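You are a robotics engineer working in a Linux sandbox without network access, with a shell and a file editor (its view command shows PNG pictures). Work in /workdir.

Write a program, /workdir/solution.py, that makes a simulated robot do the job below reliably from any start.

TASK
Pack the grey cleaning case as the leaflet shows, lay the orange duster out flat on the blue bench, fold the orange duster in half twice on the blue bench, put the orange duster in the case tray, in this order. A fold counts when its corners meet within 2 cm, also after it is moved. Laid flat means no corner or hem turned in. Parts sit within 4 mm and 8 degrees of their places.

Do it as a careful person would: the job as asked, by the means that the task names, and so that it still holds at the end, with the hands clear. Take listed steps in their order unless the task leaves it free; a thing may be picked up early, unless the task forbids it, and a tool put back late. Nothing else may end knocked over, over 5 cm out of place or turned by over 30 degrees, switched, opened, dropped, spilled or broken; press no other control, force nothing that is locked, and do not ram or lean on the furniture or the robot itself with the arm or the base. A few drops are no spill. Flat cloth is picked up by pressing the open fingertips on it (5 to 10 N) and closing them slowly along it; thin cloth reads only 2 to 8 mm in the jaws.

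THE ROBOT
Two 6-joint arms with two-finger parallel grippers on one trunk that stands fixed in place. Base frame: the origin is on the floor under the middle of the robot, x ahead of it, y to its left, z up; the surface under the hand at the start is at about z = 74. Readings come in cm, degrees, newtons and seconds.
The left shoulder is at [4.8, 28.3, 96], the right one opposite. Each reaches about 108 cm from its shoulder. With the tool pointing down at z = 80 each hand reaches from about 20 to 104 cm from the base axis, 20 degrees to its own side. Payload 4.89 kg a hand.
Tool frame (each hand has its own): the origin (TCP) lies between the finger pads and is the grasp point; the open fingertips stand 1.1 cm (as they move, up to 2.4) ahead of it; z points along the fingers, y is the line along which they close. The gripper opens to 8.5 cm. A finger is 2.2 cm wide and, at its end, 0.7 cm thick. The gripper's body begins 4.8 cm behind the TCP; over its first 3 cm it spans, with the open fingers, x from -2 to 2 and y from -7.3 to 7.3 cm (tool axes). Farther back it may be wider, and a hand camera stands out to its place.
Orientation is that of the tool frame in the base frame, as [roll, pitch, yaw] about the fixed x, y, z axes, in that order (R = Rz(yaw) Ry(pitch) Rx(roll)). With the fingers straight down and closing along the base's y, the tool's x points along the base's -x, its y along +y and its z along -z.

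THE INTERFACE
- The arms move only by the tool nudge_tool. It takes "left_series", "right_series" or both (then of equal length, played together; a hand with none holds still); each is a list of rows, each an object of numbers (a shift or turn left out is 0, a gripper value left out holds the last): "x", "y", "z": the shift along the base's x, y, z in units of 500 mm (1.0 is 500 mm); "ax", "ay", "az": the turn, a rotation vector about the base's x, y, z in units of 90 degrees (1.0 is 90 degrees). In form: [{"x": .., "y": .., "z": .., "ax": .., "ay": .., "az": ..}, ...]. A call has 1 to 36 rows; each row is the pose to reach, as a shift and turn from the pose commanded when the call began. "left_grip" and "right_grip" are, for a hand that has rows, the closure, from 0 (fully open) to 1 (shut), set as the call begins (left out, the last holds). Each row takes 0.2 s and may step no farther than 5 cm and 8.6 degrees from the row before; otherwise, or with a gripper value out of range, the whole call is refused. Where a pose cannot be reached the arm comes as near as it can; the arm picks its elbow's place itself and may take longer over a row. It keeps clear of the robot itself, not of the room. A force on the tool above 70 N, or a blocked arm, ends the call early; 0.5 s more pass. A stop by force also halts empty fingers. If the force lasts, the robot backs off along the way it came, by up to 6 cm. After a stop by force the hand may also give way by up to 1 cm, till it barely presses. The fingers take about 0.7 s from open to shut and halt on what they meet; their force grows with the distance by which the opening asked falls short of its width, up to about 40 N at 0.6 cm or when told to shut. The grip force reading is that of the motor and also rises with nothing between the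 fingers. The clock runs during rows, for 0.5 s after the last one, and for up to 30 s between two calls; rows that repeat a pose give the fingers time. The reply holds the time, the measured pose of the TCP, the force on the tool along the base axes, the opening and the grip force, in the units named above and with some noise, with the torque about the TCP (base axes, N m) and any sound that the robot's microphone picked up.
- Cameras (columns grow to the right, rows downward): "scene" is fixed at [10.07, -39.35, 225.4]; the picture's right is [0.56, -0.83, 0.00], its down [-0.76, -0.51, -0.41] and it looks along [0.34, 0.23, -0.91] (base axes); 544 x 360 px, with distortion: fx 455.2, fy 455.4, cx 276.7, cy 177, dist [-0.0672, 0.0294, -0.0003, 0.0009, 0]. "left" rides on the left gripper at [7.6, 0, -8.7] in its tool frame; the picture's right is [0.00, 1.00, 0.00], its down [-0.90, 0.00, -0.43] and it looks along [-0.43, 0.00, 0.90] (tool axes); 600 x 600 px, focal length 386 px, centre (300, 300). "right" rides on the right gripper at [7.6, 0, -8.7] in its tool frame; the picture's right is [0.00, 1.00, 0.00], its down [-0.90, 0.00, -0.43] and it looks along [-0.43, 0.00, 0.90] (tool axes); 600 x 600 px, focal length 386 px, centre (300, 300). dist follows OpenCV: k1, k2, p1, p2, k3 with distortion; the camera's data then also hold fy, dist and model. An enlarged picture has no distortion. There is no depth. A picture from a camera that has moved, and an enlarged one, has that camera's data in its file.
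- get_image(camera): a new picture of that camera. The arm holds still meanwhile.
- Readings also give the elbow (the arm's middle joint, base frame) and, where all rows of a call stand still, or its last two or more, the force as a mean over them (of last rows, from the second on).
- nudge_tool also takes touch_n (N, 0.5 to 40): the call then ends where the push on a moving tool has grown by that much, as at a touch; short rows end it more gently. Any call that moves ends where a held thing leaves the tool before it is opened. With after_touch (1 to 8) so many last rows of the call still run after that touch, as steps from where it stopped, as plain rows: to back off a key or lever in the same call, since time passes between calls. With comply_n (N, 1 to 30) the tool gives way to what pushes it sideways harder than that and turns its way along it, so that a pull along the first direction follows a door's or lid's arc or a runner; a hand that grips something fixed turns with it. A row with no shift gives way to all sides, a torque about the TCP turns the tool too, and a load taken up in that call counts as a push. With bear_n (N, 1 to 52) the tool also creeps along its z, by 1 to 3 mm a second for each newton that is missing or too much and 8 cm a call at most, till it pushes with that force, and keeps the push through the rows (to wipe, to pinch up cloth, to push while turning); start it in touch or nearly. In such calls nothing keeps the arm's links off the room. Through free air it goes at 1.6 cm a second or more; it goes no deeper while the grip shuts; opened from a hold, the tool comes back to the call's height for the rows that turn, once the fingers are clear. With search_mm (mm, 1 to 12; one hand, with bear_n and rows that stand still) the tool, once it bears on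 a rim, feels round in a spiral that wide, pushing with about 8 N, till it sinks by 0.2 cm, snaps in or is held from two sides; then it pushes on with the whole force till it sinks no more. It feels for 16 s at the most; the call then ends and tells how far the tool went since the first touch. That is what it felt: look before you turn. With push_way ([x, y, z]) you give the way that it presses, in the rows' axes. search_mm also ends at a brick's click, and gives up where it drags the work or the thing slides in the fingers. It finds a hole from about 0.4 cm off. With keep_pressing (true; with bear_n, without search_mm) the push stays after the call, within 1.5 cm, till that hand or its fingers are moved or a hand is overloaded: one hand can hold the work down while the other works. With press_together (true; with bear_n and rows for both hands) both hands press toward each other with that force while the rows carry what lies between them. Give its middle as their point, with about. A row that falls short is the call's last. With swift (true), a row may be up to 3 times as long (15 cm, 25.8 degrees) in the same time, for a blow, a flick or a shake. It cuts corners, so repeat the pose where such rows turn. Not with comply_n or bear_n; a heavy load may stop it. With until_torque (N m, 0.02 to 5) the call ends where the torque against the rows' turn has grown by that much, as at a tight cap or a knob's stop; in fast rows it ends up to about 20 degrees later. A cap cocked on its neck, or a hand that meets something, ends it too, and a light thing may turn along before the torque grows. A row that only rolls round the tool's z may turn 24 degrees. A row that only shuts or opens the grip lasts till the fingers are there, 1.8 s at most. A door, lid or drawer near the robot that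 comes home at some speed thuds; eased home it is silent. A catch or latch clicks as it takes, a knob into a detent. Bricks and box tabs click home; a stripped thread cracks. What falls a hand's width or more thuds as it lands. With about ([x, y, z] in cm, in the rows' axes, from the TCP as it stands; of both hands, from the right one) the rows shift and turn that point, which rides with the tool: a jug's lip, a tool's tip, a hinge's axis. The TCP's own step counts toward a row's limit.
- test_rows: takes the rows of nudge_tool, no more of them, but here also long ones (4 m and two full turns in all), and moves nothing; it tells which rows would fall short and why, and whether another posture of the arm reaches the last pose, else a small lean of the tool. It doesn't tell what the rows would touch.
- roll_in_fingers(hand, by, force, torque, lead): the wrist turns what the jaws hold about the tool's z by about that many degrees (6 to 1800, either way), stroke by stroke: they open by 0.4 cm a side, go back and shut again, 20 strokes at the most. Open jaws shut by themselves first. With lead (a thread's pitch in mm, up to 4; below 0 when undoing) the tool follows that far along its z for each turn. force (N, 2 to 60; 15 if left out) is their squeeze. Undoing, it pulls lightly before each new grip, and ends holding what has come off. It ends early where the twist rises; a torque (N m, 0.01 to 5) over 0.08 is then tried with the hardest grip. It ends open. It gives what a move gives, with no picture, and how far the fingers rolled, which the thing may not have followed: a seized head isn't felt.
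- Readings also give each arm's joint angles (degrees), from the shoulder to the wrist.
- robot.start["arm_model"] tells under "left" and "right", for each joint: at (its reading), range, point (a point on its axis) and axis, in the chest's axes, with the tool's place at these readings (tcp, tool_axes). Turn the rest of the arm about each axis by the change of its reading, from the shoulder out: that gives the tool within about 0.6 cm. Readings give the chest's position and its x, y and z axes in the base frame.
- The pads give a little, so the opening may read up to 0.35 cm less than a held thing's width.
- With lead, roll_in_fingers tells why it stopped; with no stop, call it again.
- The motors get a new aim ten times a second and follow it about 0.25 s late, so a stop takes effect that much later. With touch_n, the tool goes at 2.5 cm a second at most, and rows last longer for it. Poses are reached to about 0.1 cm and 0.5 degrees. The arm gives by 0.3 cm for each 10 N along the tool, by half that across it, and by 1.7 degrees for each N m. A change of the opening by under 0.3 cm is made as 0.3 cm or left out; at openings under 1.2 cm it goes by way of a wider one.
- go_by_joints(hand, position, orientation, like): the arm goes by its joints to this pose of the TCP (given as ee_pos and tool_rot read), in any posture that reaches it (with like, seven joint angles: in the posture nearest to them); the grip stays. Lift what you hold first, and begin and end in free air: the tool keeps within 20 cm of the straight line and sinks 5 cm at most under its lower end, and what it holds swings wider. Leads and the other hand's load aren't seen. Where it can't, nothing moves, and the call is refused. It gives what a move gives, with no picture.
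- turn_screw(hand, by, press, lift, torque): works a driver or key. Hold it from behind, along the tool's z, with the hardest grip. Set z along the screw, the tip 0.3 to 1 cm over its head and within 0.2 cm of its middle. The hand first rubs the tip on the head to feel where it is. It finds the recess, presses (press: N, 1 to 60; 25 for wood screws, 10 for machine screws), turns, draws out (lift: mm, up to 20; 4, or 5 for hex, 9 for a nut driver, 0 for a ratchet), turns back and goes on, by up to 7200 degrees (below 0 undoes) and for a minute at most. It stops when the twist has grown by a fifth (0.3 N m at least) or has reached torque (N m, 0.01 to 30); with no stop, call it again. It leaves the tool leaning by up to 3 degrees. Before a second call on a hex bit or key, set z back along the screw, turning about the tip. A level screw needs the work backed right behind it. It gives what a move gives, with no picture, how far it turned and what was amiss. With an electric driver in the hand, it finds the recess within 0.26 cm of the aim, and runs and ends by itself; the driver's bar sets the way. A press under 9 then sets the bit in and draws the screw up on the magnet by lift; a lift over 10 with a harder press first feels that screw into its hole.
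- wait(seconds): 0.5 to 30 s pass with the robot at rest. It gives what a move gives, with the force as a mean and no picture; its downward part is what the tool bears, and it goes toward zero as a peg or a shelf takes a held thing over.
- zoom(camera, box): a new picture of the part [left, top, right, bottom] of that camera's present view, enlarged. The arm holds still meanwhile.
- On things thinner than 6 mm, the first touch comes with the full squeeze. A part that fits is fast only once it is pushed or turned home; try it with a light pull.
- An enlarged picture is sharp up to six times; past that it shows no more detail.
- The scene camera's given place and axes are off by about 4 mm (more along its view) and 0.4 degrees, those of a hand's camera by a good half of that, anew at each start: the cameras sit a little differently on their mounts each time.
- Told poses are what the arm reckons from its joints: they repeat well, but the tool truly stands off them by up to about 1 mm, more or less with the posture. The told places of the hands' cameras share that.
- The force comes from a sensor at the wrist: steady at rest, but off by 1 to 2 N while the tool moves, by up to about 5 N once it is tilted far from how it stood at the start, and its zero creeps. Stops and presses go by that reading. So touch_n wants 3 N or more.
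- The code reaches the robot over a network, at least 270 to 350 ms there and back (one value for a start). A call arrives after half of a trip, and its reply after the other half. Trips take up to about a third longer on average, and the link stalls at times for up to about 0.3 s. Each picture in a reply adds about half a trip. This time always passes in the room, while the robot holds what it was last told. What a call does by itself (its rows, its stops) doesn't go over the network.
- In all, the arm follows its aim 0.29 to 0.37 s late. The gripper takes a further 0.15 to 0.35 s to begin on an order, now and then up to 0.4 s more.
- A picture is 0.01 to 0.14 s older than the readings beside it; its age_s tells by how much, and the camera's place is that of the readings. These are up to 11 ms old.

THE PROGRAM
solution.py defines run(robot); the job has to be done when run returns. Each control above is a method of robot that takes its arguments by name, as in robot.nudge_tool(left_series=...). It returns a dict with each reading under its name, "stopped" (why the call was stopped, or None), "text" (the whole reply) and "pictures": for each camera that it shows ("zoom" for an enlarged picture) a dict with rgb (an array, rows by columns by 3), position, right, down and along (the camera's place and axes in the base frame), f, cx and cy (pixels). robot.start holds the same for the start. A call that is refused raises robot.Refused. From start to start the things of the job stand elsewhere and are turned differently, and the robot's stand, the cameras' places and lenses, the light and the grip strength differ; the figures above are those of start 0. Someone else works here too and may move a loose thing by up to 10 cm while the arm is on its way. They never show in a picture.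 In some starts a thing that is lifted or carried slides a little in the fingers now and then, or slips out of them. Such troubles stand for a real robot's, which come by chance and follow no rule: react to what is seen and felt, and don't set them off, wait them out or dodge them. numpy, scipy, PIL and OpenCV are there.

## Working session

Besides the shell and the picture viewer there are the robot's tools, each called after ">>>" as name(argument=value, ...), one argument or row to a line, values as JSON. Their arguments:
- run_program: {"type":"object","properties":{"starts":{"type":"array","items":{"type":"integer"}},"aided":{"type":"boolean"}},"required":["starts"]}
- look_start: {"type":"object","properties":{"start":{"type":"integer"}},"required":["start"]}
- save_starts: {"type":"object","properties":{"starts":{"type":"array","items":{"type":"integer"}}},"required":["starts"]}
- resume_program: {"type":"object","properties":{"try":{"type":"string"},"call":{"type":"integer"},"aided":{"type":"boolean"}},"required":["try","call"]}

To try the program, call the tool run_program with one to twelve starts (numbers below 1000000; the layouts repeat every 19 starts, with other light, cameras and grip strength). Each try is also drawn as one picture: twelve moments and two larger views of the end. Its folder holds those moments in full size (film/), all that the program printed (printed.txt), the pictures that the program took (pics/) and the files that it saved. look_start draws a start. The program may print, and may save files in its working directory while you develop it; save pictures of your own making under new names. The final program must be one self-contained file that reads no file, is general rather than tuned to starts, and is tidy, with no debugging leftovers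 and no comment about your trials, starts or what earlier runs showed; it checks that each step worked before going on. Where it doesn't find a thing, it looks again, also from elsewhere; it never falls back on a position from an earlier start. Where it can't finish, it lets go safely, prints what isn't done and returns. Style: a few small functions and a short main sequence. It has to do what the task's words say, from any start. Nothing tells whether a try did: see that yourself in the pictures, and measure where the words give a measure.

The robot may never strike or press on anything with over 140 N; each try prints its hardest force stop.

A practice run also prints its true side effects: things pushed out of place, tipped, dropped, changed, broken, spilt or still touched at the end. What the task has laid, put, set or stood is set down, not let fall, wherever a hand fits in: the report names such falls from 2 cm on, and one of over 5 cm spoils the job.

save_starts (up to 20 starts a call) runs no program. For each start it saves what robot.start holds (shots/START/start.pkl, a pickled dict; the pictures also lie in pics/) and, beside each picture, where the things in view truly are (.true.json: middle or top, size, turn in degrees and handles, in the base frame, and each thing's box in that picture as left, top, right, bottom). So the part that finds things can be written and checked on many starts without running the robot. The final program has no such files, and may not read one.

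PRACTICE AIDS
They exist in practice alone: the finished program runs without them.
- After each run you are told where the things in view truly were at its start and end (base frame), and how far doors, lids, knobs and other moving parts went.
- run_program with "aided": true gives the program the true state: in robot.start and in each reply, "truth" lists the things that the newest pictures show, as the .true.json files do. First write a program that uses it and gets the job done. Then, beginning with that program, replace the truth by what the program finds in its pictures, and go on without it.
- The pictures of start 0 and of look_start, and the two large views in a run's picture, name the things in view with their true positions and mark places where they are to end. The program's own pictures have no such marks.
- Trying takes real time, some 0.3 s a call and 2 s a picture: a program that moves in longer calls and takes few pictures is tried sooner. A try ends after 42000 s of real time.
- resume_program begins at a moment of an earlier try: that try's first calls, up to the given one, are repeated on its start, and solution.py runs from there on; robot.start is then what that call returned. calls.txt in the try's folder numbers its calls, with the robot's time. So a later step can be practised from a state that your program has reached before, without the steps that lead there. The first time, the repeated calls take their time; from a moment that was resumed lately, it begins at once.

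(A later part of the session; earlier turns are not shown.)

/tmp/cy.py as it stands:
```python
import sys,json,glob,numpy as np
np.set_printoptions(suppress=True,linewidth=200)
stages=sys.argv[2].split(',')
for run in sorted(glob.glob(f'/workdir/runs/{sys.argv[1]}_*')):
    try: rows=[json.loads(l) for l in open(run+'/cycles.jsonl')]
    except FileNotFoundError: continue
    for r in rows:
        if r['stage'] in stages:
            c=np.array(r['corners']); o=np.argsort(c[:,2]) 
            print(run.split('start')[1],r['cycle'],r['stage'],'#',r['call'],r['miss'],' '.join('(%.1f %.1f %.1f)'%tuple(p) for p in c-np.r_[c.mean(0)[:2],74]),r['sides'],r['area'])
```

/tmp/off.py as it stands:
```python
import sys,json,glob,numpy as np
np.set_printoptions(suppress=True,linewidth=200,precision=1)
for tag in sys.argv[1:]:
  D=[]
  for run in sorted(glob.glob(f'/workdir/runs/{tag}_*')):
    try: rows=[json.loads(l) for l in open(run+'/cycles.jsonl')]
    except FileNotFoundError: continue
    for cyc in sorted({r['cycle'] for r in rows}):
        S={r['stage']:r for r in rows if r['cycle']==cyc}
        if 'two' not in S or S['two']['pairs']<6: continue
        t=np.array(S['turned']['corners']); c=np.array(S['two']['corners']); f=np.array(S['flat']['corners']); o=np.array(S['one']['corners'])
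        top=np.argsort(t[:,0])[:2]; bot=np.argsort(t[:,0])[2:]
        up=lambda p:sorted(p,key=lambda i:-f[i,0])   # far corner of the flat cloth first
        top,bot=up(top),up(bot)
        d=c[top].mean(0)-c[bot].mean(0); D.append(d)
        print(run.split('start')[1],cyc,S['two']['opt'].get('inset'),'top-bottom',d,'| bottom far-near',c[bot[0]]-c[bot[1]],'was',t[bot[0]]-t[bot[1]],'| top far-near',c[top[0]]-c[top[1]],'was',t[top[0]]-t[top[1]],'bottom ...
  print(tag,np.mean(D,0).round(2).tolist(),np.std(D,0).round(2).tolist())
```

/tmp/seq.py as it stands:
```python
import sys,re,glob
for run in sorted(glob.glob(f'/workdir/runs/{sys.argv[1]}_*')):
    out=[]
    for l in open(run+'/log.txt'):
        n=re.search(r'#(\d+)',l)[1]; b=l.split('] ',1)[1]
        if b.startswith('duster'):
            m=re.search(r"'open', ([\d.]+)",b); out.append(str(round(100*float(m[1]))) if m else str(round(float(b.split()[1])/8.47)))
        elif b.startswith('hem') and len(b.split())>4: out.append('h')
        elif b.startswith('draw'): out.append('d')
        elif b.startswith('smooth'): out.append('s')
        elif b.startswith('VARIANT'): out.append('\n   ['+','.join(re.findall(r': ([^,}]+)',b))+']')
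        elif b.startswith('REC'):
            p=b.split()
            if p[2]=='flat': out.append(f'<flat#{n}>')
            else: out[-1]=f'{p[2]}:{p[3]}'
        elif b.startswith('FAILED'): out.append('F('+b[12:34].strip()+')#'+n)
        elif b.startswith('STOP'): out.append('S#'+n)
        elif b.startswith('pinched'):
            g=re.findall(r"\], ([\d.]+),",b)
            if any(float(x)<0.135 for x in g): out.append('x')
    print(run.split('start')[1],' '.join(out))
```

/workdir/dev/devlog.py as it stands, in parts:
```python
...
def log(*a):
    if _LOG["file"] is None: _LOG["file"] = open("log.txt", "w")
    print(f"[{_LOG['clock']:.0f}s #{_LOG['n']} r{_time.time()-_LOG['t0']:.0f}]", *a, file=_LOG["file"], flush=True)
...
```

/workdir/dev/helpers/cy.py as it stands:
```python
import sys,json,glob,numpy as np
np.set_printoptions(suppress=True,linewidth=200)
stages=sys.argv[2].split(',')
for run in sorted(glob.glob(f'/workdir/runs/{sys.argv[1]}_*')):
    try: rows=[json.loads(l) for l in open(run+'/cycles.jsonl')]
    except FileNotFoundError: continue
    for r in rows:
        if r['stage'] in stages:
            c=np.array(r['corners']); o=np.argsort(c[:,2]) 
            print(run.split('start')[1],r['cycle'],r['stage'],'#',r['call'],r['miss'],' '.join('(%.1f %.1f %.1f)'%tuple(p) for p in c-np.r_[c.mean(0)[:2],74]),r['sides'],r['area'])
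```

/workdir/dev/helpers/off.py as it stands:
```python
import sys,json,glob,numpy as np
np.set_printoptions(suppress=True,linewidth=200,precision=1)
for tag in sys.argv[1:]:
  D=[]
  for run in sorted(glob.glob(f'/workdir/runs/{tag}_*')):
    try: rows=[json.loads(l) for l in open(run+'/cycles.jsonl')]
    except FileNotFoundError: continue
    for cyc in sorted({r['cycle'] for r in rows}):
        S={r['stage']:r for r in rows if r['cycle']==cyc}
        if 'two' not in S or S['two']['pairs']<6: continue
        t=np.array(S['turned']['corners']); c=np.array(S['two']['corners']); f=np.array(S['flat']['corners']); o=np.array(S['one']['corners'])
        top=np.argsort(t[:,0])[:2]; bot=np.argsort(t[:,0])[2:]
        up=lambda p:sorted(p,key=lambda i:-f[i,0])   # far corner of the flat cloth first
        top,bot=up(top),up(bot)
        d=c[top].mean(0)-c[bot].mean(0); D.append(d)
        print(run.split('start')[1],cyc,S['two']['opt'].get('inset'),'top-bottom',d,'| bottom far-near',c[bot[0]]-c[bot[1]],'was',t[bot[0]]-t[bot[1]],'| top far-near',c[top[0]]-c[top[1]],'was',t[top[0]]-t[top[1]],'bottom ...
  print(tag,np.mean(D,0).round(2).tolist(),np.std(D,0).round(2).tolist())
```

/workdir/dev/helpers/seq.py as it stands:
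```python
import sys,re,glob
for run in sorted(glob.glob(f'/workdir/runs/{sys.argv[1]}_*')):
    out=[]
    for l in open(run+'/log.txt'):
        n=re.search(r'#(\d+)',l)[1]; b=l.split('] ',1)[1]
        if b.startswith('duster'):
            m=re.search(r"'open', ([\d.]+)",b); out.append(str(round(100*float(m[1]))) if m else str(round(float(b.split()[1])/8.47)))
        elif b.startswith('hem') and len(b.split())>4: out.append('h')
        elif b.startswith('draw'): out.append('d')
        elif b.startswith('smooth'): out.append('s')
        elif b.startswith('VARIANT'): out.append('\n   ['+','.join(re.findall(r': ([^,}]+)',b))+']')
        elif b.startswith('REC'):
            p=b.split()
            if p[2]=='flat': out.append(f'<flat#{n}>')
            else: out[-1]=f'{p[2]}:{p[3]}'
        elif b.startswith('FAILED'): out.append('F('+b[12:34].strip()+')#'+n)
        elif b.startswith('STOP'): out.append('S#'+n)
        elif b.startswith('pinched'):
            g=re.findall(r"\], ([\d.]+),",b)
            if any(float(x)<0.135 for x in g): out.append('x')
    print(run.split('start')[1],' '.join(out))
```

>>> run_program(
  starts=[57,58,59,60,61,62,63,66,68,69,74,75],
  aided=true,
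)

```text
start 57: the program ran to its end; ended at 1245 s after 480 calls; force stops 0; side effects: ck cloth on the floor; picture: runs/073_start57/film.png
truly, at the start (base frame, cm): contact cleaner can middle [36.7, 38.3, 80.2], turned 99.0 degrees; swab tube middle [36.3, 12.9, 78.4], turned 127.0 degrees; polish jar middle [40.7, -2.4, 76.7], turned -133.0 degrees; dusting brush middle [48.4, 22.5, 74.8], turned -128.0 degrees; spirit bottle middle [43.9, 13.0, 78.1], turned -72.0 degrees; dial oil vial middle [49.8, -7.9, 77.9], turned -105.0 degrees; orange duster middle [60.5, 21.0, 75.8], its own corners [[56.3, 20.9, 74.1], [57.4, 9.4, 74.7], [54.6, 17.8, 76.2], [69.0, 28.8, 74.1]], 22% lying open; blue bench top [69.8, -13.5, 74.0], turned -90.0 degrees; case tray top [49.7, -44.0, 74.4], turned -90.0 degrees; grey cleaning case middle [53.3, -44.0, 75.8], turned -90.0 degrees; leaflet middle [87.8, -42.9, 87.3], turned -101.0 degrees
truly, at the end (base frame, cm): contact cleaner can middle [63.7, -34.4, 80.8], turned -156.0 degrees; swab tube middle [63.6, -39.0, 79.0], turned 172.0 degrees; polish jar middle [63.7, -43.3, 77.4], turned -133.0 degrees; dusting brush middle [63.7, -47.3, 80.7], turned -90.0 degrees; spirit bottle middle [63.6, -50.9, 78.7], turned -72.0 degrees; dial oil vial middle [63.7, -54.6, 78.5], turned -106.0 degrees; orange duster middle [37.4, 6.3, 1.0], its own corners [[45.0, 20.5, 0.1], [39.2, -6.4, 0.1], [42.6, -8.6, 0.1], [37.6, 19.3, 0.3]], 36% lying open; blue bench top [69.8, -13.5, 74.0], turned -90.0 degrees; case tray top [49.7, -44.0, 74.4], turned -90.0 degrees
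not done: the duster is not in sight on the bench

start 58: the program ran to its end; ended at 1229 s after 453 calls; force stops 0; side effects: none; picture: runs/073_start58/film.png
truly, at the start (base frame, cm): contact cleaner can middle [49.5, 24.0, 80.2], turned -93.0 degrees; swab tube middle [60.4, 14.9, 78.4], turned -42.0 degrees; polish jar middle [41.0, 25.6, 76.7], turned 8.0 degrees; dusting brush middle [50.6, 35.9, 74.8], turned -91.0 degrees; spirit bottle middle [42.7, 39.6, 78.1], turned -165.0 degrees; dial oil vial middle [40.6, 17.8, 77.9], turned -119.0 degrees; orange duster middle [66.6, 31.3, 76.0], its own corners [[61.9, 30.1, 74.1], [69.9, 23.9, 74.1], [62.1, 25.6, 79.4], [71.8, 44.1, 74.3]], 24% lying open; blue bench top [69.8, 1.5, 74.0], turned -90.0 degrees; case tray top [49.7, -29.0, 74.4], turned -90.0 degrees; grey cleaning case middle [53.3, -29.0, 75.8], turned -90.0 degrees; leaflet middle [86.7, -23.3, 87.3], turned -72.0 degrees
truly, at the end (base frame, cm): contact cleaner can middle [63.4, -19.2, 80.8], turned -124.0 degrees; swab tube middle [63.2, -23.9, 79.0], turned -43.0 degrees; polish jar middle [63.1, -28.1, 77.4], turned 8.0 degrees; dusting brush middle [63.1, -32.1, 80.7], turned -91.0 degrees; spirit bottle middle [63.1, -35.7, 78.7], turned -32.0 degrees; dial oil vial middle [62.9, -39.4, 78.5], turned -120.0 degrees; orange duster middle [60.9, 16.9, 74.8], its own corners [[67.2, 33.9, 74.2], [59.3, 13.4, 75.7], [64.0, -2.3, 75.1], [45.8, 18.7, 75.6]], 56% lying open; blue bench top [69.8, 1.5, 74.0], turned -90.0 degrees; case tray top [49.3, -28.5, 74.4], turned -91.0 degrees; leaflet middle [86.7, -23.3, 87.3], turned -72.0 degrees; grey cleaning case middle [52.9, -28.6, 75.8], turned -91.0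 degrees
not done: the duster does not lie flat

start 59: the program ran to its end; ended at 1498 s after 591 calls; force stops 0; side effects: none; picture: runs/073_start59/film.png
truly, at the start (base frame, cm): contact cleaner can middle [41.8, 33.7, 80.2], turned -60.0 degrees; swab tube middle [52.1, 53.0, 78.4], turned 15.0 degrees; polish jar middle [61.9, 11.4, 76.7], turned 29.0 degrees; dusting brush middle [47.6, 27.3, 74.8], turned -87.0 degrees; spirit bottle middle [54.4, 41.4, 78.1], turned -16.0 degrees; dial oil vial middle [40.9, 16.1, 77.9], turned -107.0 degrees; orange duster middle [67.4, 33.2, 76.5], its own corners [[62.6, 30.2, 74.1], [68.0, 20.8, 74.1], [62.4, 31.6, 79.4], [72.1, 44.1, 74.1]], 20% lying open; blue bench top [69.8, 1.5, 74.0], turned -90.0 degrees; case tray top [49.7, -29.0, 74.4], turned -90.0 degrees; grey cleaning case middle [53.3, -29.0, 75.8], turned -90.0 degrees
truly, at the end (base frame, cm): contact cleaner can middle [63.5, -19.3, 80.8], turned -106.0 degrees; swab tube middle [63.4, -23.8, 79.0], turned 77.0 degrees; polish jar middle [63.3, -28.2, 77.4], turned 29.0 degrees; dusting brush middle [63.3, -32.1, 80.7], turned 89.0 degrees; spirit bottle middle [63.2, -35.7, 78.7], turned -16.0 degrees; dial oil vial middle [63.1, -39.4, 78.5], turned -108.0 degrees; orange duster middle [60.8, 20.8, 74.5], its own corners [[60.1, 31.4, 74.4], [54.6, 38.3, 74.1], [45.8, 10.7, 74.1], [69.2, 4.1, 75.9]], 66% lying open; blue bench top [69.8, 1.5, 74.0], turned -90.0 degrees; case tray top [49.4, -28.7, 74.4], turned -91.0 degrees; grey cleaning case middle [53.0, -28.7, 75.8], turned -91.0 degrees; leaflet middle [85.0, -32.8, 87.3], turned -89.0 degrees
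not done: the duster does not lie flat

start 60: the program ran to its end; ended at 1381 s after 534 calls; force stops 0; side effects: none; picture: runs/073_start60/film.png
truly, at the start (base frame, cm): contact cleaner can middle [49.1, 33.6, 80.2], turned -89.0 degrees; swab tube middle [44.9, 0.9, 78.4], turned 133.0 degrees; polish jar middle [57.0, 7.4, 76.7], turned 74.0 degrees; dusting brush middle [56.8, 24.8, 74.8], turned -117.0 degrees; spirit bottle middle [50.3, 40.6, 78.1], turned 8.0 degrees; dial oil vial middle [51.6, 16.1, 77.9], turned -91.0 degrees; orange duster middle [69.6, 23.5, 76.1], its own corners [[65.3, 21.3, 74.1], [71.4, 15.5, 74.1], [63.8, 23.5, 74.7], [72.0, 34.8, 74.1]], 23% lying open; blue bench top [74.8, -3.5, 74.0], turned -90.0 degrees; case tray top [54.7, -34.0, 74.4], turned -90.0 degrees; grey cleaning case middle [58.3, -34.0, 75.8], turned -90.0 degrees
truly, at the end (base frame, cm): contact cleaner can middle [68.7, -24.5, 80.8], turned 47.0 degrees; swab tube middle [68.6, -28.9, 79.0], turned 132.0 degrees; polish jar middle [68.7, -33.3, 77.4], turned 75.0 degrees; dusting brush middle [68.7, -37.4, 80.7], turned -90.0 degrees; spirit bottle middle [68.7, -40.9, 78.7], turned 10.0 degrees; dial oil vial middle [68.7, -44.6, 78.5], turned -90.0 degrees; orange duster middle [53.3, -31.9, 74.9], its own corners [[46.7, -25.3, 74.5], [46.4, -26.1, 74.5], [47.1, -24.3, 75.7], [47.1, -24.6, 74.5]], 26% lying open; blue bench top [74.8, -3.5, 74.0], turned -90.0 degrees; case tray top [54.7, -34.0, 74.4], turned -90.0 degrees; grey cleaning case middle [58.3, -34.0, 75.8], turned -90.0 degrees; leaflet middle [87.1, -39.0, 87.3], turned -87.0 degrees
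not done: the duster does not lie flat

start 61: the program ran to its end; ended at 1450 s after 570 calls; force stops 0; side effects: none; picture: runs/073_start61/film.png
truly, at the start (base frame, cm): contact cleaner can middle [41.2, 48.8, 80.2], turned 16.0 degrees; swab tube middle [57.1, 14.3, 78.4], turned 71.0 degrees; polish jar middle [53.2, 8.3, 76.7], turned 114.0 degrees; dusting brush middle [52.2, 35.9, 74.8], turned -76.0 degrees; spirit bottle middle [44.1, 38.8, 78.1], turned 20.0 degrees; dial oil vial middle [54.1, 27.3, 77.9], turned -90.0 degrees; orange duster middle [65.6, 38.1, 76.1], its own corners [[61.2, 39.3, 74.1], [64.4, 28.3, 74.1], [59.3, 35.7, 76.6], [73.4, 48.2, 74.5]], 20% lying open; blue bench top [69.8, 1.5, 74.0], turned -90.0 degrees; case tray top [49.7, -29.0, 74.4], turned -90.0 degrees; leaflet middle [79.4, -28.3, 87.3], turned -91.0 degrees; grey cleaning case middle [53.3, -29.0, 75.8], turned -90.0 degrees
truly, at the end (base frame, cm): contact cleaner can middle [63.6, -19.4, 80.8], turned 31.0 degrees; orange duster middle [44.3, 21.4, 75.2], its own corners [[47.9, 20.4, 74.1], [44.6, 6.0, 74.1], [50.0, 20.4, 74.8], [40.7, 33.1, 74.6]], 24% lying open; blue bench top [69.8, 1.5, 74.0], turned -90.0 degrees; case tray top [49.7, -29.0, 74.4], turned -90.0 degrees; grey cleaning case middle [53.3, -29.0, 75.8], turned -90.0 degrees
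not done: the duster does not lie flat

start 62: the program ran to its end; ended at 1404 s after 552 calls; force stops 0; side effects: none; picture: runs/073_start62/film.png
truly, at the start (base frame, cm): contact cleaner can middle [65.4, 51.2, 80.2], turned 158.0 degrees; swab tube middle [65.3, 19.1, 78.4], turned 90.0 degrees; polish jar middle [48.8, 25.1, 76.7], turned 86.0 degrees; dusting brush middle [54.9, 38.3, 74.8], turned -110.0 degrees; spirit bottle middle [63.1, 9.5, 78.1], turned -180.0 degrees; dial oil vial middle [65.3, 25.0, 77.9], turned -127.0 degrees; orange duster middle [72.8, 34.4, 76.2], its own corners [[67.3, 34.0, 74.1], [72.2, 23.7, 74.1], [67.5, 34.7, 78.0], [78.5, 45.3, 74.1]], 20% lying open; blue bench top [79.8, 1.5, 74.0], turned -90.0 degrees; case tray top [59.7, -29.0, 74.4], turned -90.0 degrees; grey cleaning case middle [63.3, -29.0, 75.8], turned -90.0 degrees
truly, at the end (base frame, cm): contact cleaner can middle [73.6, -19.3, 80.8], turned 159.0 degrees; swab tube middle [73.6, -23.9, 79.0], turned 59.0 degrees; polish jar middle [73.6, -28.3, 77.4], turned 85.0 degrees; dusting brush middle [73.7, -32.3, 80.7], turned -90.0 degrees; spirit bottle middle [73.6, -35.8, 78.7], turned -180.0 degrees; dial oil vial middle [73.6, -39.5, 78.5], turned -143.0 degrees; orange duster middle [58.6, -27.4, 74.9], its own corners [[51.6, -19.8, 74.5], [51.7, -20.8, 76.2], [52.3, -20.6, 74.5], [52.2, -21.1, 74.7]], 27% lying open; blue bench top [79.8, 1.5, 74.0], turned -90.0 degrees; case tray top [59.7, -29.0, 74.4], turned -90.0 degrees; grey cleaning case middle [63.3, -29.0, 75.8], turned -90.0 degrees; leaflet middle [92.7, -29.9, 87.3], turned -95.0 degrees
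not done: the duster does not lie flat

start 63: the program ran to its end; ended at 1391 s after 524 calls; force stops 0; side effects: none; picture: runs/073_start63/film.png
truly, at the start (base frame, cm): contact cleaner can middle [70.4, 41.8, 80.2], turned 47.0 degrees; swab tube middle [66.6, 11.9, 78.4], turned 165.0 degrees; polish jar middle [56.5, 39.6, 76.7], turned -58.0 degrees; dusting brush middle [69.3, 27.7, 74.8], turned -85.0 degrees; spirit bottle middle [58.3, 20.2, 78.1], turned -130.0 degrees; dial oil vial middle [63.1, 1.7, 77.9], turned -122.0 degrees; orange duster middle [79.5, 34.2, 76.2], its own corners [[73.8, 33.9, 74.1], [78.8, 23.9, 74.1], [74.2, 30.8, 76.8], [86.4, 45.2, 74.1]], 23% lying open; blue bench top [84.8, -3.5, 74.0], turned -90.0 degrees; case tray top [64.7, -34.0, 74.4], turned -90.0 degrees; grey cleaning case middle [68.3, -34.0, 75.8], turned -90.0 degrees
truly, at the end (base frame, cm): contact cleaner can middle [78.7, -24.3, 80.8], turned 92.0 degrees; polish jar middle [78.7, -33.2, 77.4], turned -57.0 degrees; dusting brush middle [78.7, -37.4, 80.7], turned -90.0 degrees; spirit bottle middle [78.6, -40.8, 78.7], turned -130.0 degrees; dial oil vial middle [78.7, -44.5, 78.5], turned -122.0 degrees; orange duster middle [76.9, 17.3, 74.7], its own corners [[78.0, 0.0, 74.6], [78.6, 16.6, 74.1], [68.2, 34.4, 74.1], [84.5, 25.8, 74.2]], 39% lying open; blue bench top [84.8, -3.5, 74.0], turned -90.0 degrees; grey cleaning case middle [68.3, -34.0, 75.8], turned -90.0 degrees; leaflet middle [99.9, -34.1, 87.3], turned -96.0 degrees
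not done: the duster does not lie flat

start 66: the program ran to its end; ended at 1557 s after 601 calls; force stops 0; side effects: none; picture: runs/073_start66/film.png
truly, at the start (base frame, cm): contact cleaner can middle [37.2, 42.9, 80.2], turned -151.0 degrees; swab tube middle [47.3, 30.1, 78.4], turned 97.0 degrees; polish jar middle [48.7, -7.9, 76.7], turned -124.0 degrees; dusting brush middle [36.9, 19.3, 74.8], turned -76.0 degrees; spirit bottle middle [40.2, 3.6, 78.1], turned 159.0 degrees; dial oil vial middle [36.3, -4.8, 77.9], turned -75.0 degrees; orange duster middle [63.4, 23.4, 75.8], its own corners [[58.1, 24.2, 74.1], [58.5, 13.0, 74.3], [62.9, 25.0, 76.2], [71.5, 34.2, 74.2]], 26% lying open; blue bench top [64.8, -8.5, 74.0], turned -90.0 degrees; case tray top [44.7, -39.0, 74.4], turned -90.0 degrees; grey cleaning case middle [48.3, -39.0, 75.8], turned -90.0 degrees; leaflet middle [79.0, -42.1, 87.3], turned -78.0 degrees
truly, at the end (base frame, cm): contact cleaner can middle [58.8, -29.1, 80.8], turned -148.0 degrees; swab tube middle [58.7, -33.7, 79.0], turned 78.0 degrees; polish jar middle [58.7, -38.0, 77.4], turned -113.0 degrees; dusting brush middle [58.7, -41.9, 80.7], turned 90.0 degrees; spirit bottle middle [58.7, -45.5, 78.7], turned 159.0 degrees; dial oil vial middle [58.6, -49.2, 78.5], turned -76.0 degrees; orange duster middle [44.3, -36.2, 74.9], its own corners [[37.2, -29.5, 74.5], [39.0, -31.4, 74.5], [36.8, -30.0, 75.3], [36.9, -29.8, 74.6]], 26% lying open; blue bench top [64.8, -8.5, 74.0], turned -90.0 degrees; case tray top [44.8, -38.6, 74.4], turned -90.0 degrees; grey cleaning case middle [48.4, -38.6, 75.8], turned -90.0 degrees; leaflet middle [79.0, -42.1, 87.3], turned -78.0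 degrees
not done: the duster does not lie flat

start 68: the program ran to its end; ended at 1435 s after 564 calls; force stops 0; side effects: none; picture: runs/073_start68/film.png
truly, at the start (base frame, cm): contact cleaner can middle [53.3, 28.5, 80.2], turned 115.0 degrees; swab tube middle [57.6, -3.9, 78.4], turned -156.0 degrees; polish jar middle [53.9, 8.9, 76.7], turned 18.0 degrees; dusting brush middle [62.6, 19.9, 74.8], turned -67.0 degrees; spirit bottle middle [69.9, 38.0, 78.1], turned 137.0 degrees; dial oil vial middle [56.1, -8.8, 77.9], turned -98.0 degrees; orange duster middle [75.5, 21.9, 76.3], its own corners [[70.4, 20.7, 74.1], [76.4, 11.8, 74.1], [75.9, 14.3, 79.2], [80.3, 35.0, 74.1]], 22% lying open; blue bench top [79.8, -13.5, 74.0], turned -90.0 degrees; case tray top [59.7, -44.0, 74.4], turned -90.0 degrees; grey cleaning case middle [63.3, -44.0, 75.8], turned -90.0 degrees
truly, at the end (base frame, cm): contact cleaner can middle [73.3, -34.2, 80.8], turned 70.0 degrees; swab tube middle [73.1, -38.9, 79.0], turned 12.0 degrees; polish jar middle [73.3, -43.2, 77.4], turned 18.0 degrees; dusting brush middle [73.3, -47.2, 80.7], turned -90.0 degrees; spirit bottle middle [73.3, -50.8, 78.7], turned 138.0 degrees; dial oil vial middle [73.3, -54.4, 78.5], turned -98.0 degrees; orange duster middle [65.1, 17.1, 75.0], its own corners [[60.0, 6.4, 74.7], [61.0, 7.0, 74.7], [57.7, 20.1, 74.4], [58.8, 13.5, 74.7]], 31% lying open; blue bench top [79.8, -13.5, 74.0], turned -90.0 degrees; case tray top [59.3, -44.0, 74.4], turned -90.0 degrees
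not done: the duster does not lie flat

start 69: the program ran to its end; ended at 966 s after 368 calls; force stops 0; side effects: ck cloth on the floor; picture: runs/073_start69/film.png
truly, at the start (base frame, cm): contact cleaner can middle [47.6, 28.6, 80.2], turned -111.0 degrees; swab tube middle [51.7, -6.5, 78.4], turned -96.0 degrees; polish jar middle [45.8, 35.6, 76.7], turned -15.0 degrees; dusting brush middle [54.3, 17.8, 74.8], turned -72.0 degrees; spirit bottle middle [45.6, 21.8, 78.1], turned -71.0 degrees; orange duster middle [66.0, 17.6, 76.0], its own corners [[61.3, 14.5, 74.1], [70.3, 9.8, 74.1], [62.1, 13.2, 79.9], [66.9, 32.0, 74.2]], 22% lying open; blue bench top [74.8, -8.5, 74.0], turned -90.0 degrees; case tray top [54.7, -39.0, 74.4], turned -90.0 degrees; grey cleaning case middle [58.3, -39.0, 75.8], turned -90.0 degrees; leaflet middle [94.5, -43.1, 87.3], turned -93.0 degrees
truly, at the end (base frame, cm): contact cleaner can middle [68.6, -29.4, 80.8], turned -125.0 degrees; swab tube middle [68.6, -34.0, 79.0], turned -97.0 degrees; polish jar middle [68.5, -38.2, 77.4], turned 104.0 degrees; dusting brush middle [68.6, -42.3, 80.7], turned -90.0 degrees; spirit bottle middle [68.6, -45.9, 78.7], turned -71.0 degrees; dial oil vial middle [68.6, -49.6, 78.5], turned -65.0 degrees; orange duster middle [40.8, 7.2, 0.8], its own corners [[43.5, -6.9, 0.3], [43.9, 20.2, 1.8], [49.3, 20.3, 0.3], [47.9, -6.9, 0.9]], 39% lying open; blue bench top [74.8, -8.5, 74.0], turned -90.0 degrees; case tray top [54.7, -39.0, 74.4], turned -90.0 degrees; grey cleaning case middle [58.3, -39.0, 75.8], turned -90.0 degrees
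not done: the duster is not in sight on the bench

start 74: the program ran to its end; ended at 586 s after 238 calls; force stops 0; side effects: ck cloth on the floor; picture: runs/073_start74/film.png
truly, at the start (base frame, cm): contact cleaner can middle [51.4, 42.6, 80.2], turned 162.0 degrees; swab tube middle [37.9, 1.3, 78.4], turned -147.0 degrees; polish jar middle [46.6, 19.4, 76.7], turned -84.0 degrees; dusting brush middle [54.4, 27.5, 74.8], turned -80.0 degrees; spirit bottle middle [44.6, 4.9, 78.1], turned 101.0 degrees; dial oil vial middle [54.9, 9.5, 77.9], turned -126.0 degrees; orange duster middle [67.5, 29.3, 76.2], its own corners [[62.0, 29.3, 74.1], [65.4, 18.4, 74.7], [67.1, 25.5, 83.3], [72.6, 41.9, 74.4]], 25% lying open; blue bench top [69.8, -3.5, 74.0], turned -90.0 degrees; case tray top [49.7, -34.0, 74.4], turned -90.0 degrees; grey cleaning case middle [53.3, -34.0, 75.8], turned -90.0 degrees; leaflet middle [89.5, -29.0, 87.3], turned -79.0 degrees
truly, at the end (base frame, cm): contact cleaner can middle [63.7, -24.3, 80.8], turned 177.0 degrees; swab tube middle [63.6, -29.0, 79.0], turned -129.0 degrees; polish jar middle [63.6, -33.3, 77.4], turned -70.0 degrees; dusting brush middle [63.6, -37.3, 80.7], turned -90.0 degrees; spirit bottle middle [63.7, -40.9, 78.7], turned 100.0 degrees; dial oil vial middle [63.6, -44.5, 78.5], turned -126.0 degrees; orange duster middle [35.8, 16.1, 1.0], its own corners [[36.7, 1.1, 0.1], [43.4, 4.2, 0.1], [38.8, 30.5, 0.8], [32.8, 26.2, 0.1]], 30% lying open; blue bench top [69.8, -3.5, 74.0], turned -90.0 degrees; case tray top [49.7, -34.0, 74.4], turned -90.0 degrees; grey cleaning case middle [53.3, -34.0, 75.8], turned -90.0 degrees
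not done: the duster is not in sight on the bench

start 75: the program ran to its end; ended at 1423 s after 557 calls; force stops 0; side effects: none; picture: runs/073_start75/film.png
truly, at the start (base frame, cm): contact cleaner can middle [43.2, 17.2, 80.2], turned 118.0 degrees; swab tube middle [55.5, -3.7, 78.4], turned 75.0 degrees; polish jar middle [41.9, 35.9, 76.7], turned -101.0 degrees; dusting brush middle [50.9, 19.4, 74.8], turned -103.0 degrees; spirit bottle middle [57.9, 43.1, 78.1], turned -32.0 degrees; dial oil vial middle [37.3, 9.4, 77.9], turned -91.0 degrees; orange duster middle [63.3, 24.7, 75.8], its own corners [[58.3, 23.8, 74.1], [63.0, 14.6, 74.1], [57.4, 20.9, 77.7], [69.8, 35.4, 74.2]], 22% lying open; blue bench top [69.8, -8.5, 74.0], turned -90.0 degrees; case tray top [49.7, -39.0, 74.4], turned -90.0 degrees; leaflet middle [84.7, -38.5, 87.3], turned -87.0 degrees; grey cleaning case middle [53.3, -39.0, 75.8], turned -90.0 degrees
truly, at the end (base frame, cm): contact cleaner can middle [63.4, -29.4, 80.8], turned 177.0 degrees; swab tube middle [63.3, -34.0, 79.0], turned 74.0 degrees; orange duster middle [53.1, 9.2, 74.2], its own corners [[67.1, -6.3, 74.1], [37.9, -4.4, 75.0], [39.3, 24.4, 75.1], [67.1, 21.4, 74.1]], 99% lying open; blue bench top [69.8, -8.5, 74.0], turned -90.0 degrees; case tray top [49.3, -38.9, 74.4], turned -90.0 degrees; grey cleaning case middle [52.9, -39.0, 75.8], turned -90.0 degrees; leaflet middle [84.7, -38.5, 87.3], turned -87.0 degrees
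not done: the duster does not lie flat
```

```bash
cd /workdir; python3 /tmp/seq.py 073; for s in 57 69 74; do echo == $s; tail -16 runs/073_start$s/log.txt | cut -c1-260; done
```

```text
57 
   [3.5,(0.97] 22 d 51 h x 58 h 86 h 90 h 56 99 s 99 <flat#221> one:0.6 turned:0.6 two:1.1 slid:1.2 tray:1.1 
   [2.8,(0.9] 26 d 30 d 51 h 66 h 72 h 66 89 h 73 h 60 73 h 82 h 65 90 h 81 h
58 
   [3.5,(0.97] 24 d 38 h 39 h 36 h 50 h 55 h 82 h 61 100 s 100 <flat#248> one:1.0 turned:1.0 two:1.3 slid:1.3 tray:1.0 
   [2.8,(0.9] 26 d 55 h 82 h 65 h 75 h 67 h 70 h 69 h 73 d 39 h
59 F(dusting brush slid in)#92 S#93 S#122 F(dusting brush did not)#122 
   [3.5,(0.97] 20 d 40 h 74 h 67 84 h 83 h 61 100 s 100 <flat#324> one:0.5 turned:2.1 two:1.8 slid:1.8 tray:1.5 
   [2.8,(0.9] 26 d 48 h 52 h 79 h 56 98 99 s 99 <flat#477> one:0.9 turned:1.6 two:1.3 slid:1.3 tray:1.5 
   [3.5,(0.97] 26 d 30 d x 50 h x
60 
   [2.8,(0.9] 23 d 34 d 44 h x 45 h 42 h F(hands do not get to th)#191 42 d 45 h 41 h x 59 h 69 h 77 h 59 99 s 100 <flat#303> one:0.6 turned:1.4 two:2.0 slid:2.0 tray:1.8 
   [3.5,(0.97] 26 d 48 h 66 h 69 h 72 h 58 99 s 99 <flat#467> one:1.9 turned:2.4 two:1.8 slid:1.9 tray:2.3 
   [2.8,(0.9]
61 S#50 F(swab tube did not get)#50 S#119 F(spirit bottle did not)#119 
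   [2.8,(0.9] 20 d 35 h 40 h 35 d 50 h 79 h 67 h 72 h 74 h 61 98 s 99 h 68 98 s 99 h 66 100 s 100 h 67 99 s 99 h 79 h 62 99 s 99 <flat#477> one:0.7 turned:0.7 two:0.7 slid:0.8 tray:0.7 
   [3.5,(0.97] 26 d 35 h
62 
   [3.5,(0.97] 20 d 32 d 40 h 43 h x 46 h 39 h x x x F(fingers did not pick u)#228 44 d 46 h 42 h x x x F(fingers did not pick u)#284 43 h x 59 h 80 h 73 h 61 99 s 99 h 74 h 59 100 99 s 99 h 88 h 67 99 s 99 <flat#480> one:0.8 turned:2.1 two:1.9 slid:2.3 tray:2.0 
   [2.8,(0.9]
63 
   [2.8,(0.9] 23 d 47 h x 44 h 63 h 75 h 72 h 62 100 s 100 <flat#266> one:0.6 turned:0.6 two:1.2 slid:1.6 tray:1.1 
   [3.5,(0.97] 27 d 36 h x 55 h 90 h 83 h 60 99 s 99 <flat#424> one:8.9 
   [2.8,(0.9] 51 h 52 h 44 h S#471 x x x F(fingers did not pick u)#481 45 d 47 h x 51 h
66 S#94 F(dusting brush did not)#94 S#134 F(dusting brush did not)#134 
   [3.5,(0.97] 26 d 41 h x 45 h 35 d 36 h 73 h 62 99 s 99 <flat#300> one:1.1 turned:1.4 two:1.8 slid:1.9 tray:1.6 
   [2.8,(0.9] 26 d x 33 d 35 h 40 h 30 d 47 h 52 h 78 h 70 h 63 98 s 98 99 s 99 <flat#534> one:1.8 turned:2.5 two:0.7 slid:2.3 tray:2.7 
   [3.5,(0.97]
68 S#37 F(swab tube did not get)#37 S#47 F(swab tube did not get)#47 S#131 F(dusting brush did not)#131 
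   [2.8,(0.9] 22 d 37 h 48 h 54 h 56 h 81 h 61 99 s 99 <flat#333> one:0.5 turned:0.8 two:1.3 slid:1.3 tray:1.7 
   [3.5,(0.97] 27 d 47 h x 49 h 81 h 62 99 s 99 <flat#485> one:0.6 turned:0.6 two:1.6 slid:1.9 tray:1.3 
   [2.8,(0.9] 27 d
69 
   [3.5,(0.97] 22 d 34 d 48 h 53 h 85 h 81 h 57 100 99 s 99 <flat#233> one:1.3 turned:2.0 two:1.4 slid:1.4 tray:1.3 
   [2.8,(0.9] 26 d 37 h 44 h 82 h
74 S#50 F(swab tube did not get)#50 
   [3.5,(0.97] 25 d 30 d 31 d 51 h x 73 h 77 h
75 S#74 F(dusting brush did not)#74 
   [2.8,(0.9] 22 d 36 h x 77 h 62 94 h 81 h 57 100 100 s 100 <flat#262> one:1.6 turned:1.6 two:0.8 slid:1.0 tray:0.9 
   [3.5,(0.97] 27 d x 21 d x x 43 h 37 d 39 h 53 h 85 h 72 h 62 98 s 98 h 73 h 62 98 s 98 h 55 99 99 s
== 57
[1061s #410 r3014] pinched {'left': ([56.3, 21.3], 0.2, 22.8, True), 'right': ([56.9, -2.5], 0.25, 24.3, True)}
[1066s #412 r3043] taut 24.6 [(0.2, -0.9), (0.25, 1.7)] 29.6
[1082s #419 r3085] duster 692 sides [28.9 22.2 27.7 23.5] [38.1 34.6] ('open', 0.82, 'z', [0.1, 0.1, 0.1, 0.7], 2.2)
[1082s #419 r3085] hem -4.3 2.0999999999999996 [[46.0, 26.0, 74.2], [47.4, -3.0, 74.2]]
[1106s #425 r3174] pinched {'left': ([52.3, 24.0], 0.25, 26.8, True), 'right': ([53.5, -0.4], 0.25, 12.9, True)}
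[1111s #427 r3201] taut 24.9 [(0.25, -0.8), (0.25, 2.0)] 27.5
[1127s #434 r3242] duster 529 sides [28.6 16.5 28.4 20.1] [35.3 32.3] ('open', 0.65, 'z', [0.3, 0.7, 0.1, 0.1], 1.2)
[1147s #442 r3289] duster 756 sides [29.  25.5 28.4 25.5] [38.7 38.1] ('open', 0.9, 'z', [0.1, 0.1, 0.1, 0.1], 0.8)
[1147s #442 r3289] SQ False 0.892 [26.4 29.5] [0.4 0.5 0.6 1. ] [[40.6, 24.8], [37.3, -4.6], [63.5, -7.5], [66.8, 21.8]] [[43.5, 24.6, 0.1], [40.2, -4.3, 0.1], [63.2, -7.5, 0.1], [66.5, 21.5, 0.1]]
[1147s #442 r3289] hem -4.5 2.8 [[63.1, -7.2, 74.2], [66.2, 21.1, 74.2]]
[1167s #448 r3359] pinched {'left': ([59.8, 19.5], 0.25, 22.7, True), 'right': ([57.2, -4.2], 0.28, 26.7, True)}
[1172s #450 r3390] taut 24.5 [(0.25, -0.4), (0.25, 2.2)] 29.1
[1189s #457 r3440] duster 685 sides [22.4 28.9 20.4 29.2] [34.5 37.6] ('open', 0.81, 'z', [0.1, 0.1, 0.1, 0.9], 2.8)
[1189s #457 r3440] hem -0.7 3.5 [[45.7, 24.5, 74.2], [49.4, -4.4, 74.2]]
[1208s #463 r3516] pinched {'left': ([52.2, 23.0], 0.25, 26.9, True), 'right': ([55.3, -1.3], 0.25, 26.9, True)}
[1214s #465 r3545] taut 25.0 [(0.25, -1.7), (0.25, 2.9)] 28.1
== 69
[792s #304 r2025] VARIANT {'oh2': 2.8, 'last': (0.9, 4)}
[795s #306 r2028] duster 222 sides [14.3 14.4 15.  14.3] [20.5 20.6] ('open', 0.26, 'z', [0.7, 0.8, 1.5, 0.5], 2.4)
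[795s #306 r2028] draw 0 right [ 61.3 -30.   74.2]
[806s #310 r2071] pinched {'right': ([52.8, -38.8], 0.22, 29.4, False)}
[822s #316 r2127] duster 301 sides [12.5 29.3  8.7 21.9] [27.5 27.1] ('open', 0.37, 'z', [0.7, 0.5, 0.1, 0.1], 2.6)
[822s #316 r2127] hem -4.2 0.0 [[48.9, 25.2, 74.2], [58.7, -2.3, 74.2]]
[847s #322 r2222] pinched {'left': ([53.4, 24.4], 0.14, 29.8, True), 'right': ([61.7, 1.2], 0.29, 23.3, True)}
[853s #324 r2252] taut 28.1 [(0.14, -0.8), (0.29, 0.5)] 31.0
[869s #331 r2301] duster 357 sides [21.5 33.4 23.5  8.8] [28.8 27.8] ('open', 0.44, 'z', [0.1, 1.4, 0.1, 0.8], 3.8)
[869s #331 r2301] hem -3.2 0.0 [[49.6, -6.9, 74.2], [66.4, 16.5, 74.2]]
[888s #336 r2382] pinched {'left': ([61.8, 17.0], 0.25, 16.8, True), 'right': ([47.7, -2.7], 0.29, 29.9, False)}
[894s #338 r2410] taut 28.1 [(0.25, -2.5), (0.29, 1.8)] 24.2
[909s #345 r2447] duster 702 sides [28.6 28.2 30.9 17.5] [40.5 33.5] ('open', 0.82, 'z', [0.1, 0.1, 0.5, 0.1], 1.9)
[909s #345 r2447] hem -0.2 0.0 [[55.7, 30.3, 74.2], [45.0, 3.8, 74.2]]
[929s #351 r2520] pinched {'left': ([60.6, 25.9], 0.25, 30.0, True), 'right': ([51.6, 3.6], 0.22, 29.7, True)}
[934s #353 r2556] taut 24.8 [(0.25, -1.0), (0.22, 0.9)] 29.0
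== 74
[416s #172 r677] duster 233 sides [10.9 24.4  2.4 25.9] [27.4 23.9] ('open', 0.31, 'z', [1.2, 0.3, 2.1, 0.4], 5.1)
[416s #172 r677] draw 3 right [57.6 21.  74.2]
[427s #176 r710] pinched {'right': ([55.8, 17.5], 0.21, 27.6, False)}
[443s #182 r757] duster 401 sides [26.9 18.  28.1  7. ] [32.8 26.1] ('open', 0.51, 'z', [0.5, 0.2, 1.0, 0.4], 3.6)
[443s #182 r757] hem -3.2 0.0 [[54.3, 31.6, 74.2], [41.5, 7.6, 74.2]]
[463s #188 r856] pinched {'left': ([56.7, 27.7], 0.72, 18.9, False), 'right': ([46.1, 7.7], 0.09, 28.0, True)}
[470s #191 r912] pinched {'right': ([46.1, 7.7], 0.24, 27.5, False)}
[476s #193 r947] taut 25.2 [(0.27, 0.3), (0.24, 0.2)] 29.1
[491s #200 r987] duster 609 sides [20.8 28.5 19.7 28.3] [34.9 34.9] ('open', 0.73, 'z', [0.1, 0.1, 1.0, 0.1], 2.9)
[491s #200 r987] hem -1.4 0.0 [[66.0, -0.1, 74.2], [64.5, 28.2, 74.2]]
[510s #206 r1037] pinched {'left': ([58.5, 25.6], 0.24, 23.0, True), 'right': ([59.7, 1.8], 0.24, 27.6, True)}
[516s #208 r1057] taut 24.8 [(0.24, -0.5), (0.24, 0.4)] 28.1
[531s #215 r1098] duster 646 sides [22.  28.6 23.4 26.8] [36.9 34.6] ('open', 0.77, 'z', [0.2, 0.1, 0.7, 1.4], 3.5)
[531s #215 r1098] hem -1.4 0.0 [[47.4, 26.7, 74.2], [46.1, -1.6, 74.2]]
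[550s #221 r1169] pinched {'left': ([53.5, 24.1], 0.27, 24.8, True), 'right': ([52.4, 0.4], 0.24, 28.0, True)}
[555s #223 r1197] taut 24.8 [(0.27, -1.7), (0.24, 1.0)] 28.6
```

```bash
cd /workdir; cat > /tmp/oh.py <<'E'
import glob,re,json,numpy as np
for tag in ('067','068','069','070','071','072','073'):
    res={}
    for run in sorted(glob.glob(f'/workdir/runs/{tag}_*')):
        try: L=open(run+'/log.txt').read().split('\n')
        except FileNotFoundError: continue
        inset='6.2' if tag=='073' else '4.0'
        for i,l in enumerate(L):
            m=re.search(r"VARIANT.*'inset': ([\d.]+)",l)
            if m: inset=m[1]
            if '] duster' in l and i and 'taut' in L[i-1]:
                nxt=[x for x in L[i+1:i+3] if 'SQ' not in x]
                if nxt and '] duster' in nxt[0]:
                    m=re.search(r"'open', ([\d.]+)",l)
                    if m: res.setdefault(inset,[]).append(round(100*float(m[1])))
    print(tag,{k:sorted(v) for k,v in res.items()})
E
python3 /tmp/oh.py; python3 /tmp/off.py 073 | cut -c1-200; python3 /tmp/cy.py 073 two,slid,tray | cut -c1-112 | awk '$6>1.7'; grep -h "case now\|beyond" runs/073_start{59,60,66}/log.txt | cut -c1-100; for f in runs/073*/log.txt; do grep "clamped\|hanging" $f | grep -v "), (" | cut -d']' -f2 | cut -c1-24 | tr '\n' ' '; done
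```

```text
067 {}
068 {}
069 {}
070 {}
071 {'4.0': [60, 68, 69, 71, 71, 71, 72, 72, 72, 73, 73, 74, 74, 74, 75, 75, 75, 76, 76, 76, 76, 76, 76, 76, 76, 76, 76, 76, 76, 76, 77, 77, 77, 77, 77, 77, 77, 77, 78, 78, 79, 80, 81, 81, 81, 81, 81, 81, 81]}
072 {'6.2': [52, 57, 57, 58, 58, 62, 62, 62, 64, 69], '4.0': [74, 76, 76, 76, 77, 77, 79, 80, 80, 80, 82, 82, 82, 82, 84]}
073 {'6.2': [55, 56, 56, 57, 57, 58, 59, 59, 60, 60, 61, 61, 61, 61, 61, 62, 62, 62, 62, 62, 62, 62, 63, 65, 66, 66, 67, 67, 67, 68]}
57 0 None top-bottom [ 0.5 -0.1  0.7] | bottom far-near [ 0.2 -0.2 -0.1] was [ 0.2 -0.2 -0.5] | top far-near [-0.8  0.   0.8] was [ 0.3  0.2 -0.5] bottom moved [ 0.3  0.1 -0.2]
58 0 None top-bottom [0.7 0.2 0.2] | bottom far-near [ 0.5  0.  -0.1] was [ 0.6  0.4 -0.7] | top far-near [-0.7  0.   0.4] was [ 0.4  0.  -0.2] bottom moved [ 0.3  0.2 -0.6]
59 0 None top-bottom [ 1.6 -0.1  0.1] | bottom far-near [ 0.  -0.2 -0.1] was [ 0.  -0.2 -0.2] | top far-near [-0.4  0.2  0.3] was [ 0.5  0.4 -2. ] bottom moved [-0.2  0.1 -0.5]
59 1 None top-bottom [ 0.8 -0.4  0.7] | bottom far-near [ 0.   0.  -0.2] was [ 0.   0.  -0.2] | top far-near [-0.3  0.8  0.5] was [ 0.4  0.9 -1.2] bottom moved [0.7 0.1 0. ]
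60 0 None top-bottom [-0.4  0.4  0.9] | bottom far-near [ 0.1 -0.1 -0.2] was [ 0.3  0.1 -0.4] | top far-near [-0.9 -0.4  1.5] was [ 0.9 -0.1 -1.1] bottom moved [ 1.7 -0.2 -0.3]
60 1 None top-bottom [ 1.2 -0.2  0.4] | bottom far-near [-0.6  0.2  0. ] was [-0.5  0.3  0. ] | top far-near [0.1 0.1 0.8] was [-0.8  0.4 -2.2] bottom moved [0.2 0.2 0. ]
61 0 None top-bottom [ 0.2 -0.1  0.4] | bottom far-near [ 0.2  0.2 -0.1] was [ 0.6  0.4 -0.2] | top far-near [-0.5  0.   0.4] was [ 0.1  0.2 -0.7] bottom moved [ 1.2  0.1 -0.2]
62 0 None top-bottom [1.  0.3 0.8] | bottom far-near [ 0.4  0.1 -0.2] was [ 0.6  0.2 -0.2] | top far-near [-0.9 -0.1  1.7] was [ 1.3  0.  -1.7] bottom moved [ 0.3 -0.1  0. ]
63 0 None top-bottom [-0.2  0.6  0.5] | bottom far-near [ 0.4  0.  -0.2] was [ 0.5  0.  -0.4] | top far-near [-0.7 -0.2  0.6] was [ 0.2  0.  -0.2] bottom moved [ 1.1 -0.1 -0.1]
66 0 None top-bottom [ 0.7 -0.2  1. ] | bottom far-near [ 0.3 -0.1 -0.3] was [ 0.7  0.  -0.7] | top far-near [-1.1 -0.3  1.3] was [ 1.2 -0.1 -0.8] bottom moved [ 0.5 -0.  -0.2]
66 1 None top-bottom [-0.2  0.1  0.3] | bottom far-near [-0.2  0.2 -0.1] was [-0.3  0.1 -0.4] | top far-near [-0.2 -0.1  0.6] was [-0.4  0.4 -2.4] bottom moved [ 1.4 -0.1 -0.1]
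68 0 None top-bottom [0.4 0.1 0.9] | bottom far-near [ 0.4 -0.1 -0.1] was [ 0.6 -0.1 -0.1] | top far-near [-1.  -0.1  0.4] was [ 0.7  0.1 -0.3] bottom moved [ 0.8 -0.1 -0.2]
68 1 None top-bottom [ 1.1 -0.2  0.8] | bottom far-near [-0.5  0.1 -0.1] was [-0.3  0.  -0.1] | top far-near [-0.1  0.4  0.2] was [-0.5  0.2 -0.2] bottom moved [0.4 0.1 0. ]
69 0 None top-bottom [1.3 0.  0.3] | bottom far-near [-0.1  0.1 -0.1] was [-0.8 -0.1 -0.6] | top far-near [-0.1  0.1  0.5] was [ 0.   0.5 -1.9] bottom moved [ 0.5  0.5 -0.7]
75 0 None top-bottom [ 0.2 -0.5  0.2] | bottom far-near [-0.2  0.1 -0.3] was [-0.2  0.6 -1.5] | top far-near [-0.3  0.1  0.2] was [-0.2  0.  -0.2] bottom moved [ 0.8  0.3 -0.6]
073 [0.61, -0.01, 0.55] [0.57, 0.28, 0.28]
59 0 two # 366 1.8 (1.0 -0.1 0.1) (0.6 0.1 0.4) (-0.8 -0.0 0.1) (-0.8 0.2 0.2) [14.5, 15.0, 14.6, 14.3] 220
59 0 slid # 374 1.8 (-0.5 0.8 -0.2) (-0.5 0.4 0.2) (0.5 -0.5 -0.1) (0.5 -0.7 0.1) [14.6, 15.3, 14.7, 14.6] 224
60 0 two # 347 2.0 (0.3 -0.2 0.3) (-0.6 -0.0 2.1) (0.3 0.4 0.6) (0.2 -0.1 0.5) [14.8, 14.7, 14.5, 14.5] 223
60 0 slid # 355 2.0 (-0.0 0.4 0.3) (0.5 -0.5 2.0) (-0.4 -0.0 0.7) (-0.0 0.2 0.5) [14.6, 14.7, 14.6, 14.5] 220
60 0 tray # 373 1.8 (0.1 0.2 0.7) (-0.1 -0.8 2.2) (-0.2 0.3 1.1) (0.1 0.2 0.9) [14.3, 14.8, 14.5, 14.6] 220
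60 1 two # 509 1.8 (-0.3 0.0 0.1) (-0.9 0.2 0.1) (0.7 -0.1 0.9) (0.6 -0.2 0.1) [14.9, 14.8, 14.3, 14.8] 221
60 1 slid # 516 1.9 (0.2 -0.2 -0.3) (0.5 -0.8 -0.4) (-0.5 0.6 0.6) (-0.1 0.5 -0.6) [14.4, 15.1, 14.9, 14.6] 224
60 1 tray # 534 2.3 (-0.1 -0.2 0.5) (-0.4 -1.0 0.5) (0.3 0.8 1.7) (0.3 0.5 0.5) [15.2, 15.2, 14.5, 14.1] 223
62 0 two # 524 1.9 (1.0 0.2 0.1) (0.1 0.1 1.8) (-0.3 -0.1 0.1) (-0.7 -0.2 0.3) [14.5, 14.9, 14.7, 14.5] 223
62 0 slid # 532 2.3 (-0.7 0.5 -0.4) (-0.2 0.0 1.8) (0.3 -0.2 -0.2) (0.7 -0.4 0.0) [14.6, 14.8, 14.7, 14.6] 223
62 0 tray # 552 2.0 (-0.4 0.8 0.5) (-0.2 -0.2 2.2) (0.3 -0.0 0.5) (0.2 -0.5 0.7) [14.7, 14.8, 15.0, 14.1] 223
66 0 two # 342 1.8 (0.9 0.1 0.6) (-0.5 0.2 0.4) (-0.2 0.1 0.1) (-0.2 -0.2 1.9) [15.1, 14.3, 14.2, 14.8] 222
66 0 slid # 350 1.9 (-0.7 0.6 0.6) (0.3 -0.5 0.4) (0.1 -0.2 0.0) (0.4 0.0 1.9) [14.4, 15.3, 14.7, 14.6] 223
66 1 slid # 583 2.3 (-0.3 0.3 -0.4) (0.8 -0.0 -1.6) (-0.3 -0.2 0.4) (-0.3 -0.0 -0.3) [14.5, 14.5, 14.6, 14.3] 21
66 1 tray # 601 2.7 (-0.3 0.7 0.5) (1.5 -1.2 0.5) (-0.7 0.2 1.3) (-0.6 0.4 0.6) [14.5, 14.5, 15.1, 14.5] 223
68 1 slid # 534 1.9 (0.1 -0.2 -0.1) (0.5 -0.6 -0.5) (-0.5 0.2 0.9) (-0.2 0.6 0.6) [14.8, 14.8, 14.9, 14.4] 223
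[862s #348 r1541] beyond [2.1 2. ]
[924s #373 r1797] beyond 3.0
[928s #376 r1802] case now [ 53.2 -29.    0. ] [ 53.  -28.7  -0.8]
[1260s #502 r2974] beyond [2.1 1.9]
[1325s #529 r3223] beyond 2.2
[1329s #532 r3227] case now [ 53.2 -29.    0. ] [ 53.  -28.7  -0.8]
[848s #327 r2146] beyond [2.3 2.1]
[914s #354 r2405] beyond 2.3
[918s #357 r2410] case now [ 58.4 -33.8   0. ] [ 58.4 -34.    0.1]
[1273s #491 r3625] beyond [2.1 2.1]
[1332s #515 r3831] beyond 2.8
[1337s #518 r3836] case now [ 58.4 -33.8   0. ] [ 58.4 -34.    0.1]
[821s #324 r1587] beyond [2.3 2.2]
[883s #349 r1818] beyond 3.0
[888s #352 r1823] case now [ 48.8 -38.6   0. ] [ 48.4 -38.6  -0.3]
[1448s #558 r3921] beyond [2.3 2.2]
[1508s #582 r4125] beyond 2.5
[1512s #585 r4130] case now [ 48.8 -38.6   0. ] [ 48.4 -38.6  -0.3]
 clamped [(0.45, 26.9)  hanging 0.45 [[58.9, -5  clamped [(0.44, 29.9)  hanging 0.4 [[57.9, -36  clamped [(0.44, 25.9)  hanging 0.4 [[58.6, -36  clamped [(0.44, 25.3)  hanging 0.4 [[58.4, -36  clamped [(0.44, 33.5)  hanging 0.4 [[63.8, -41  clamped [(0.44, 33.8)  hanging 0.4 [[63.4, -41  clamped [(0.43, 24.5)  hanging 0.43 [[58.0, -3  clamped [(0.39, 22.4)  hanging 0.39 [[68.8, -3  clamped [(0.44, 25.8)  hanging 0.4 [[73.1, -41  clamped [(0.43, 19.4)  hanging 0.43 [[54.0, -4  clamped [(0.47, 19.7)  hanging 0.43 [[54.2, -4  clamped [(0.45, 21.9)  hanging 0.45 [[68.0, -5  clamped [(0.45, 21.6)  hanging 0.4 [[67.6, -52  clamped [(0.4, 22.7)  hanging 0.4 [[63.0, -47  clamped [(0.43, 24.5)  hanging 0.43 [[58.4, -4 
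```

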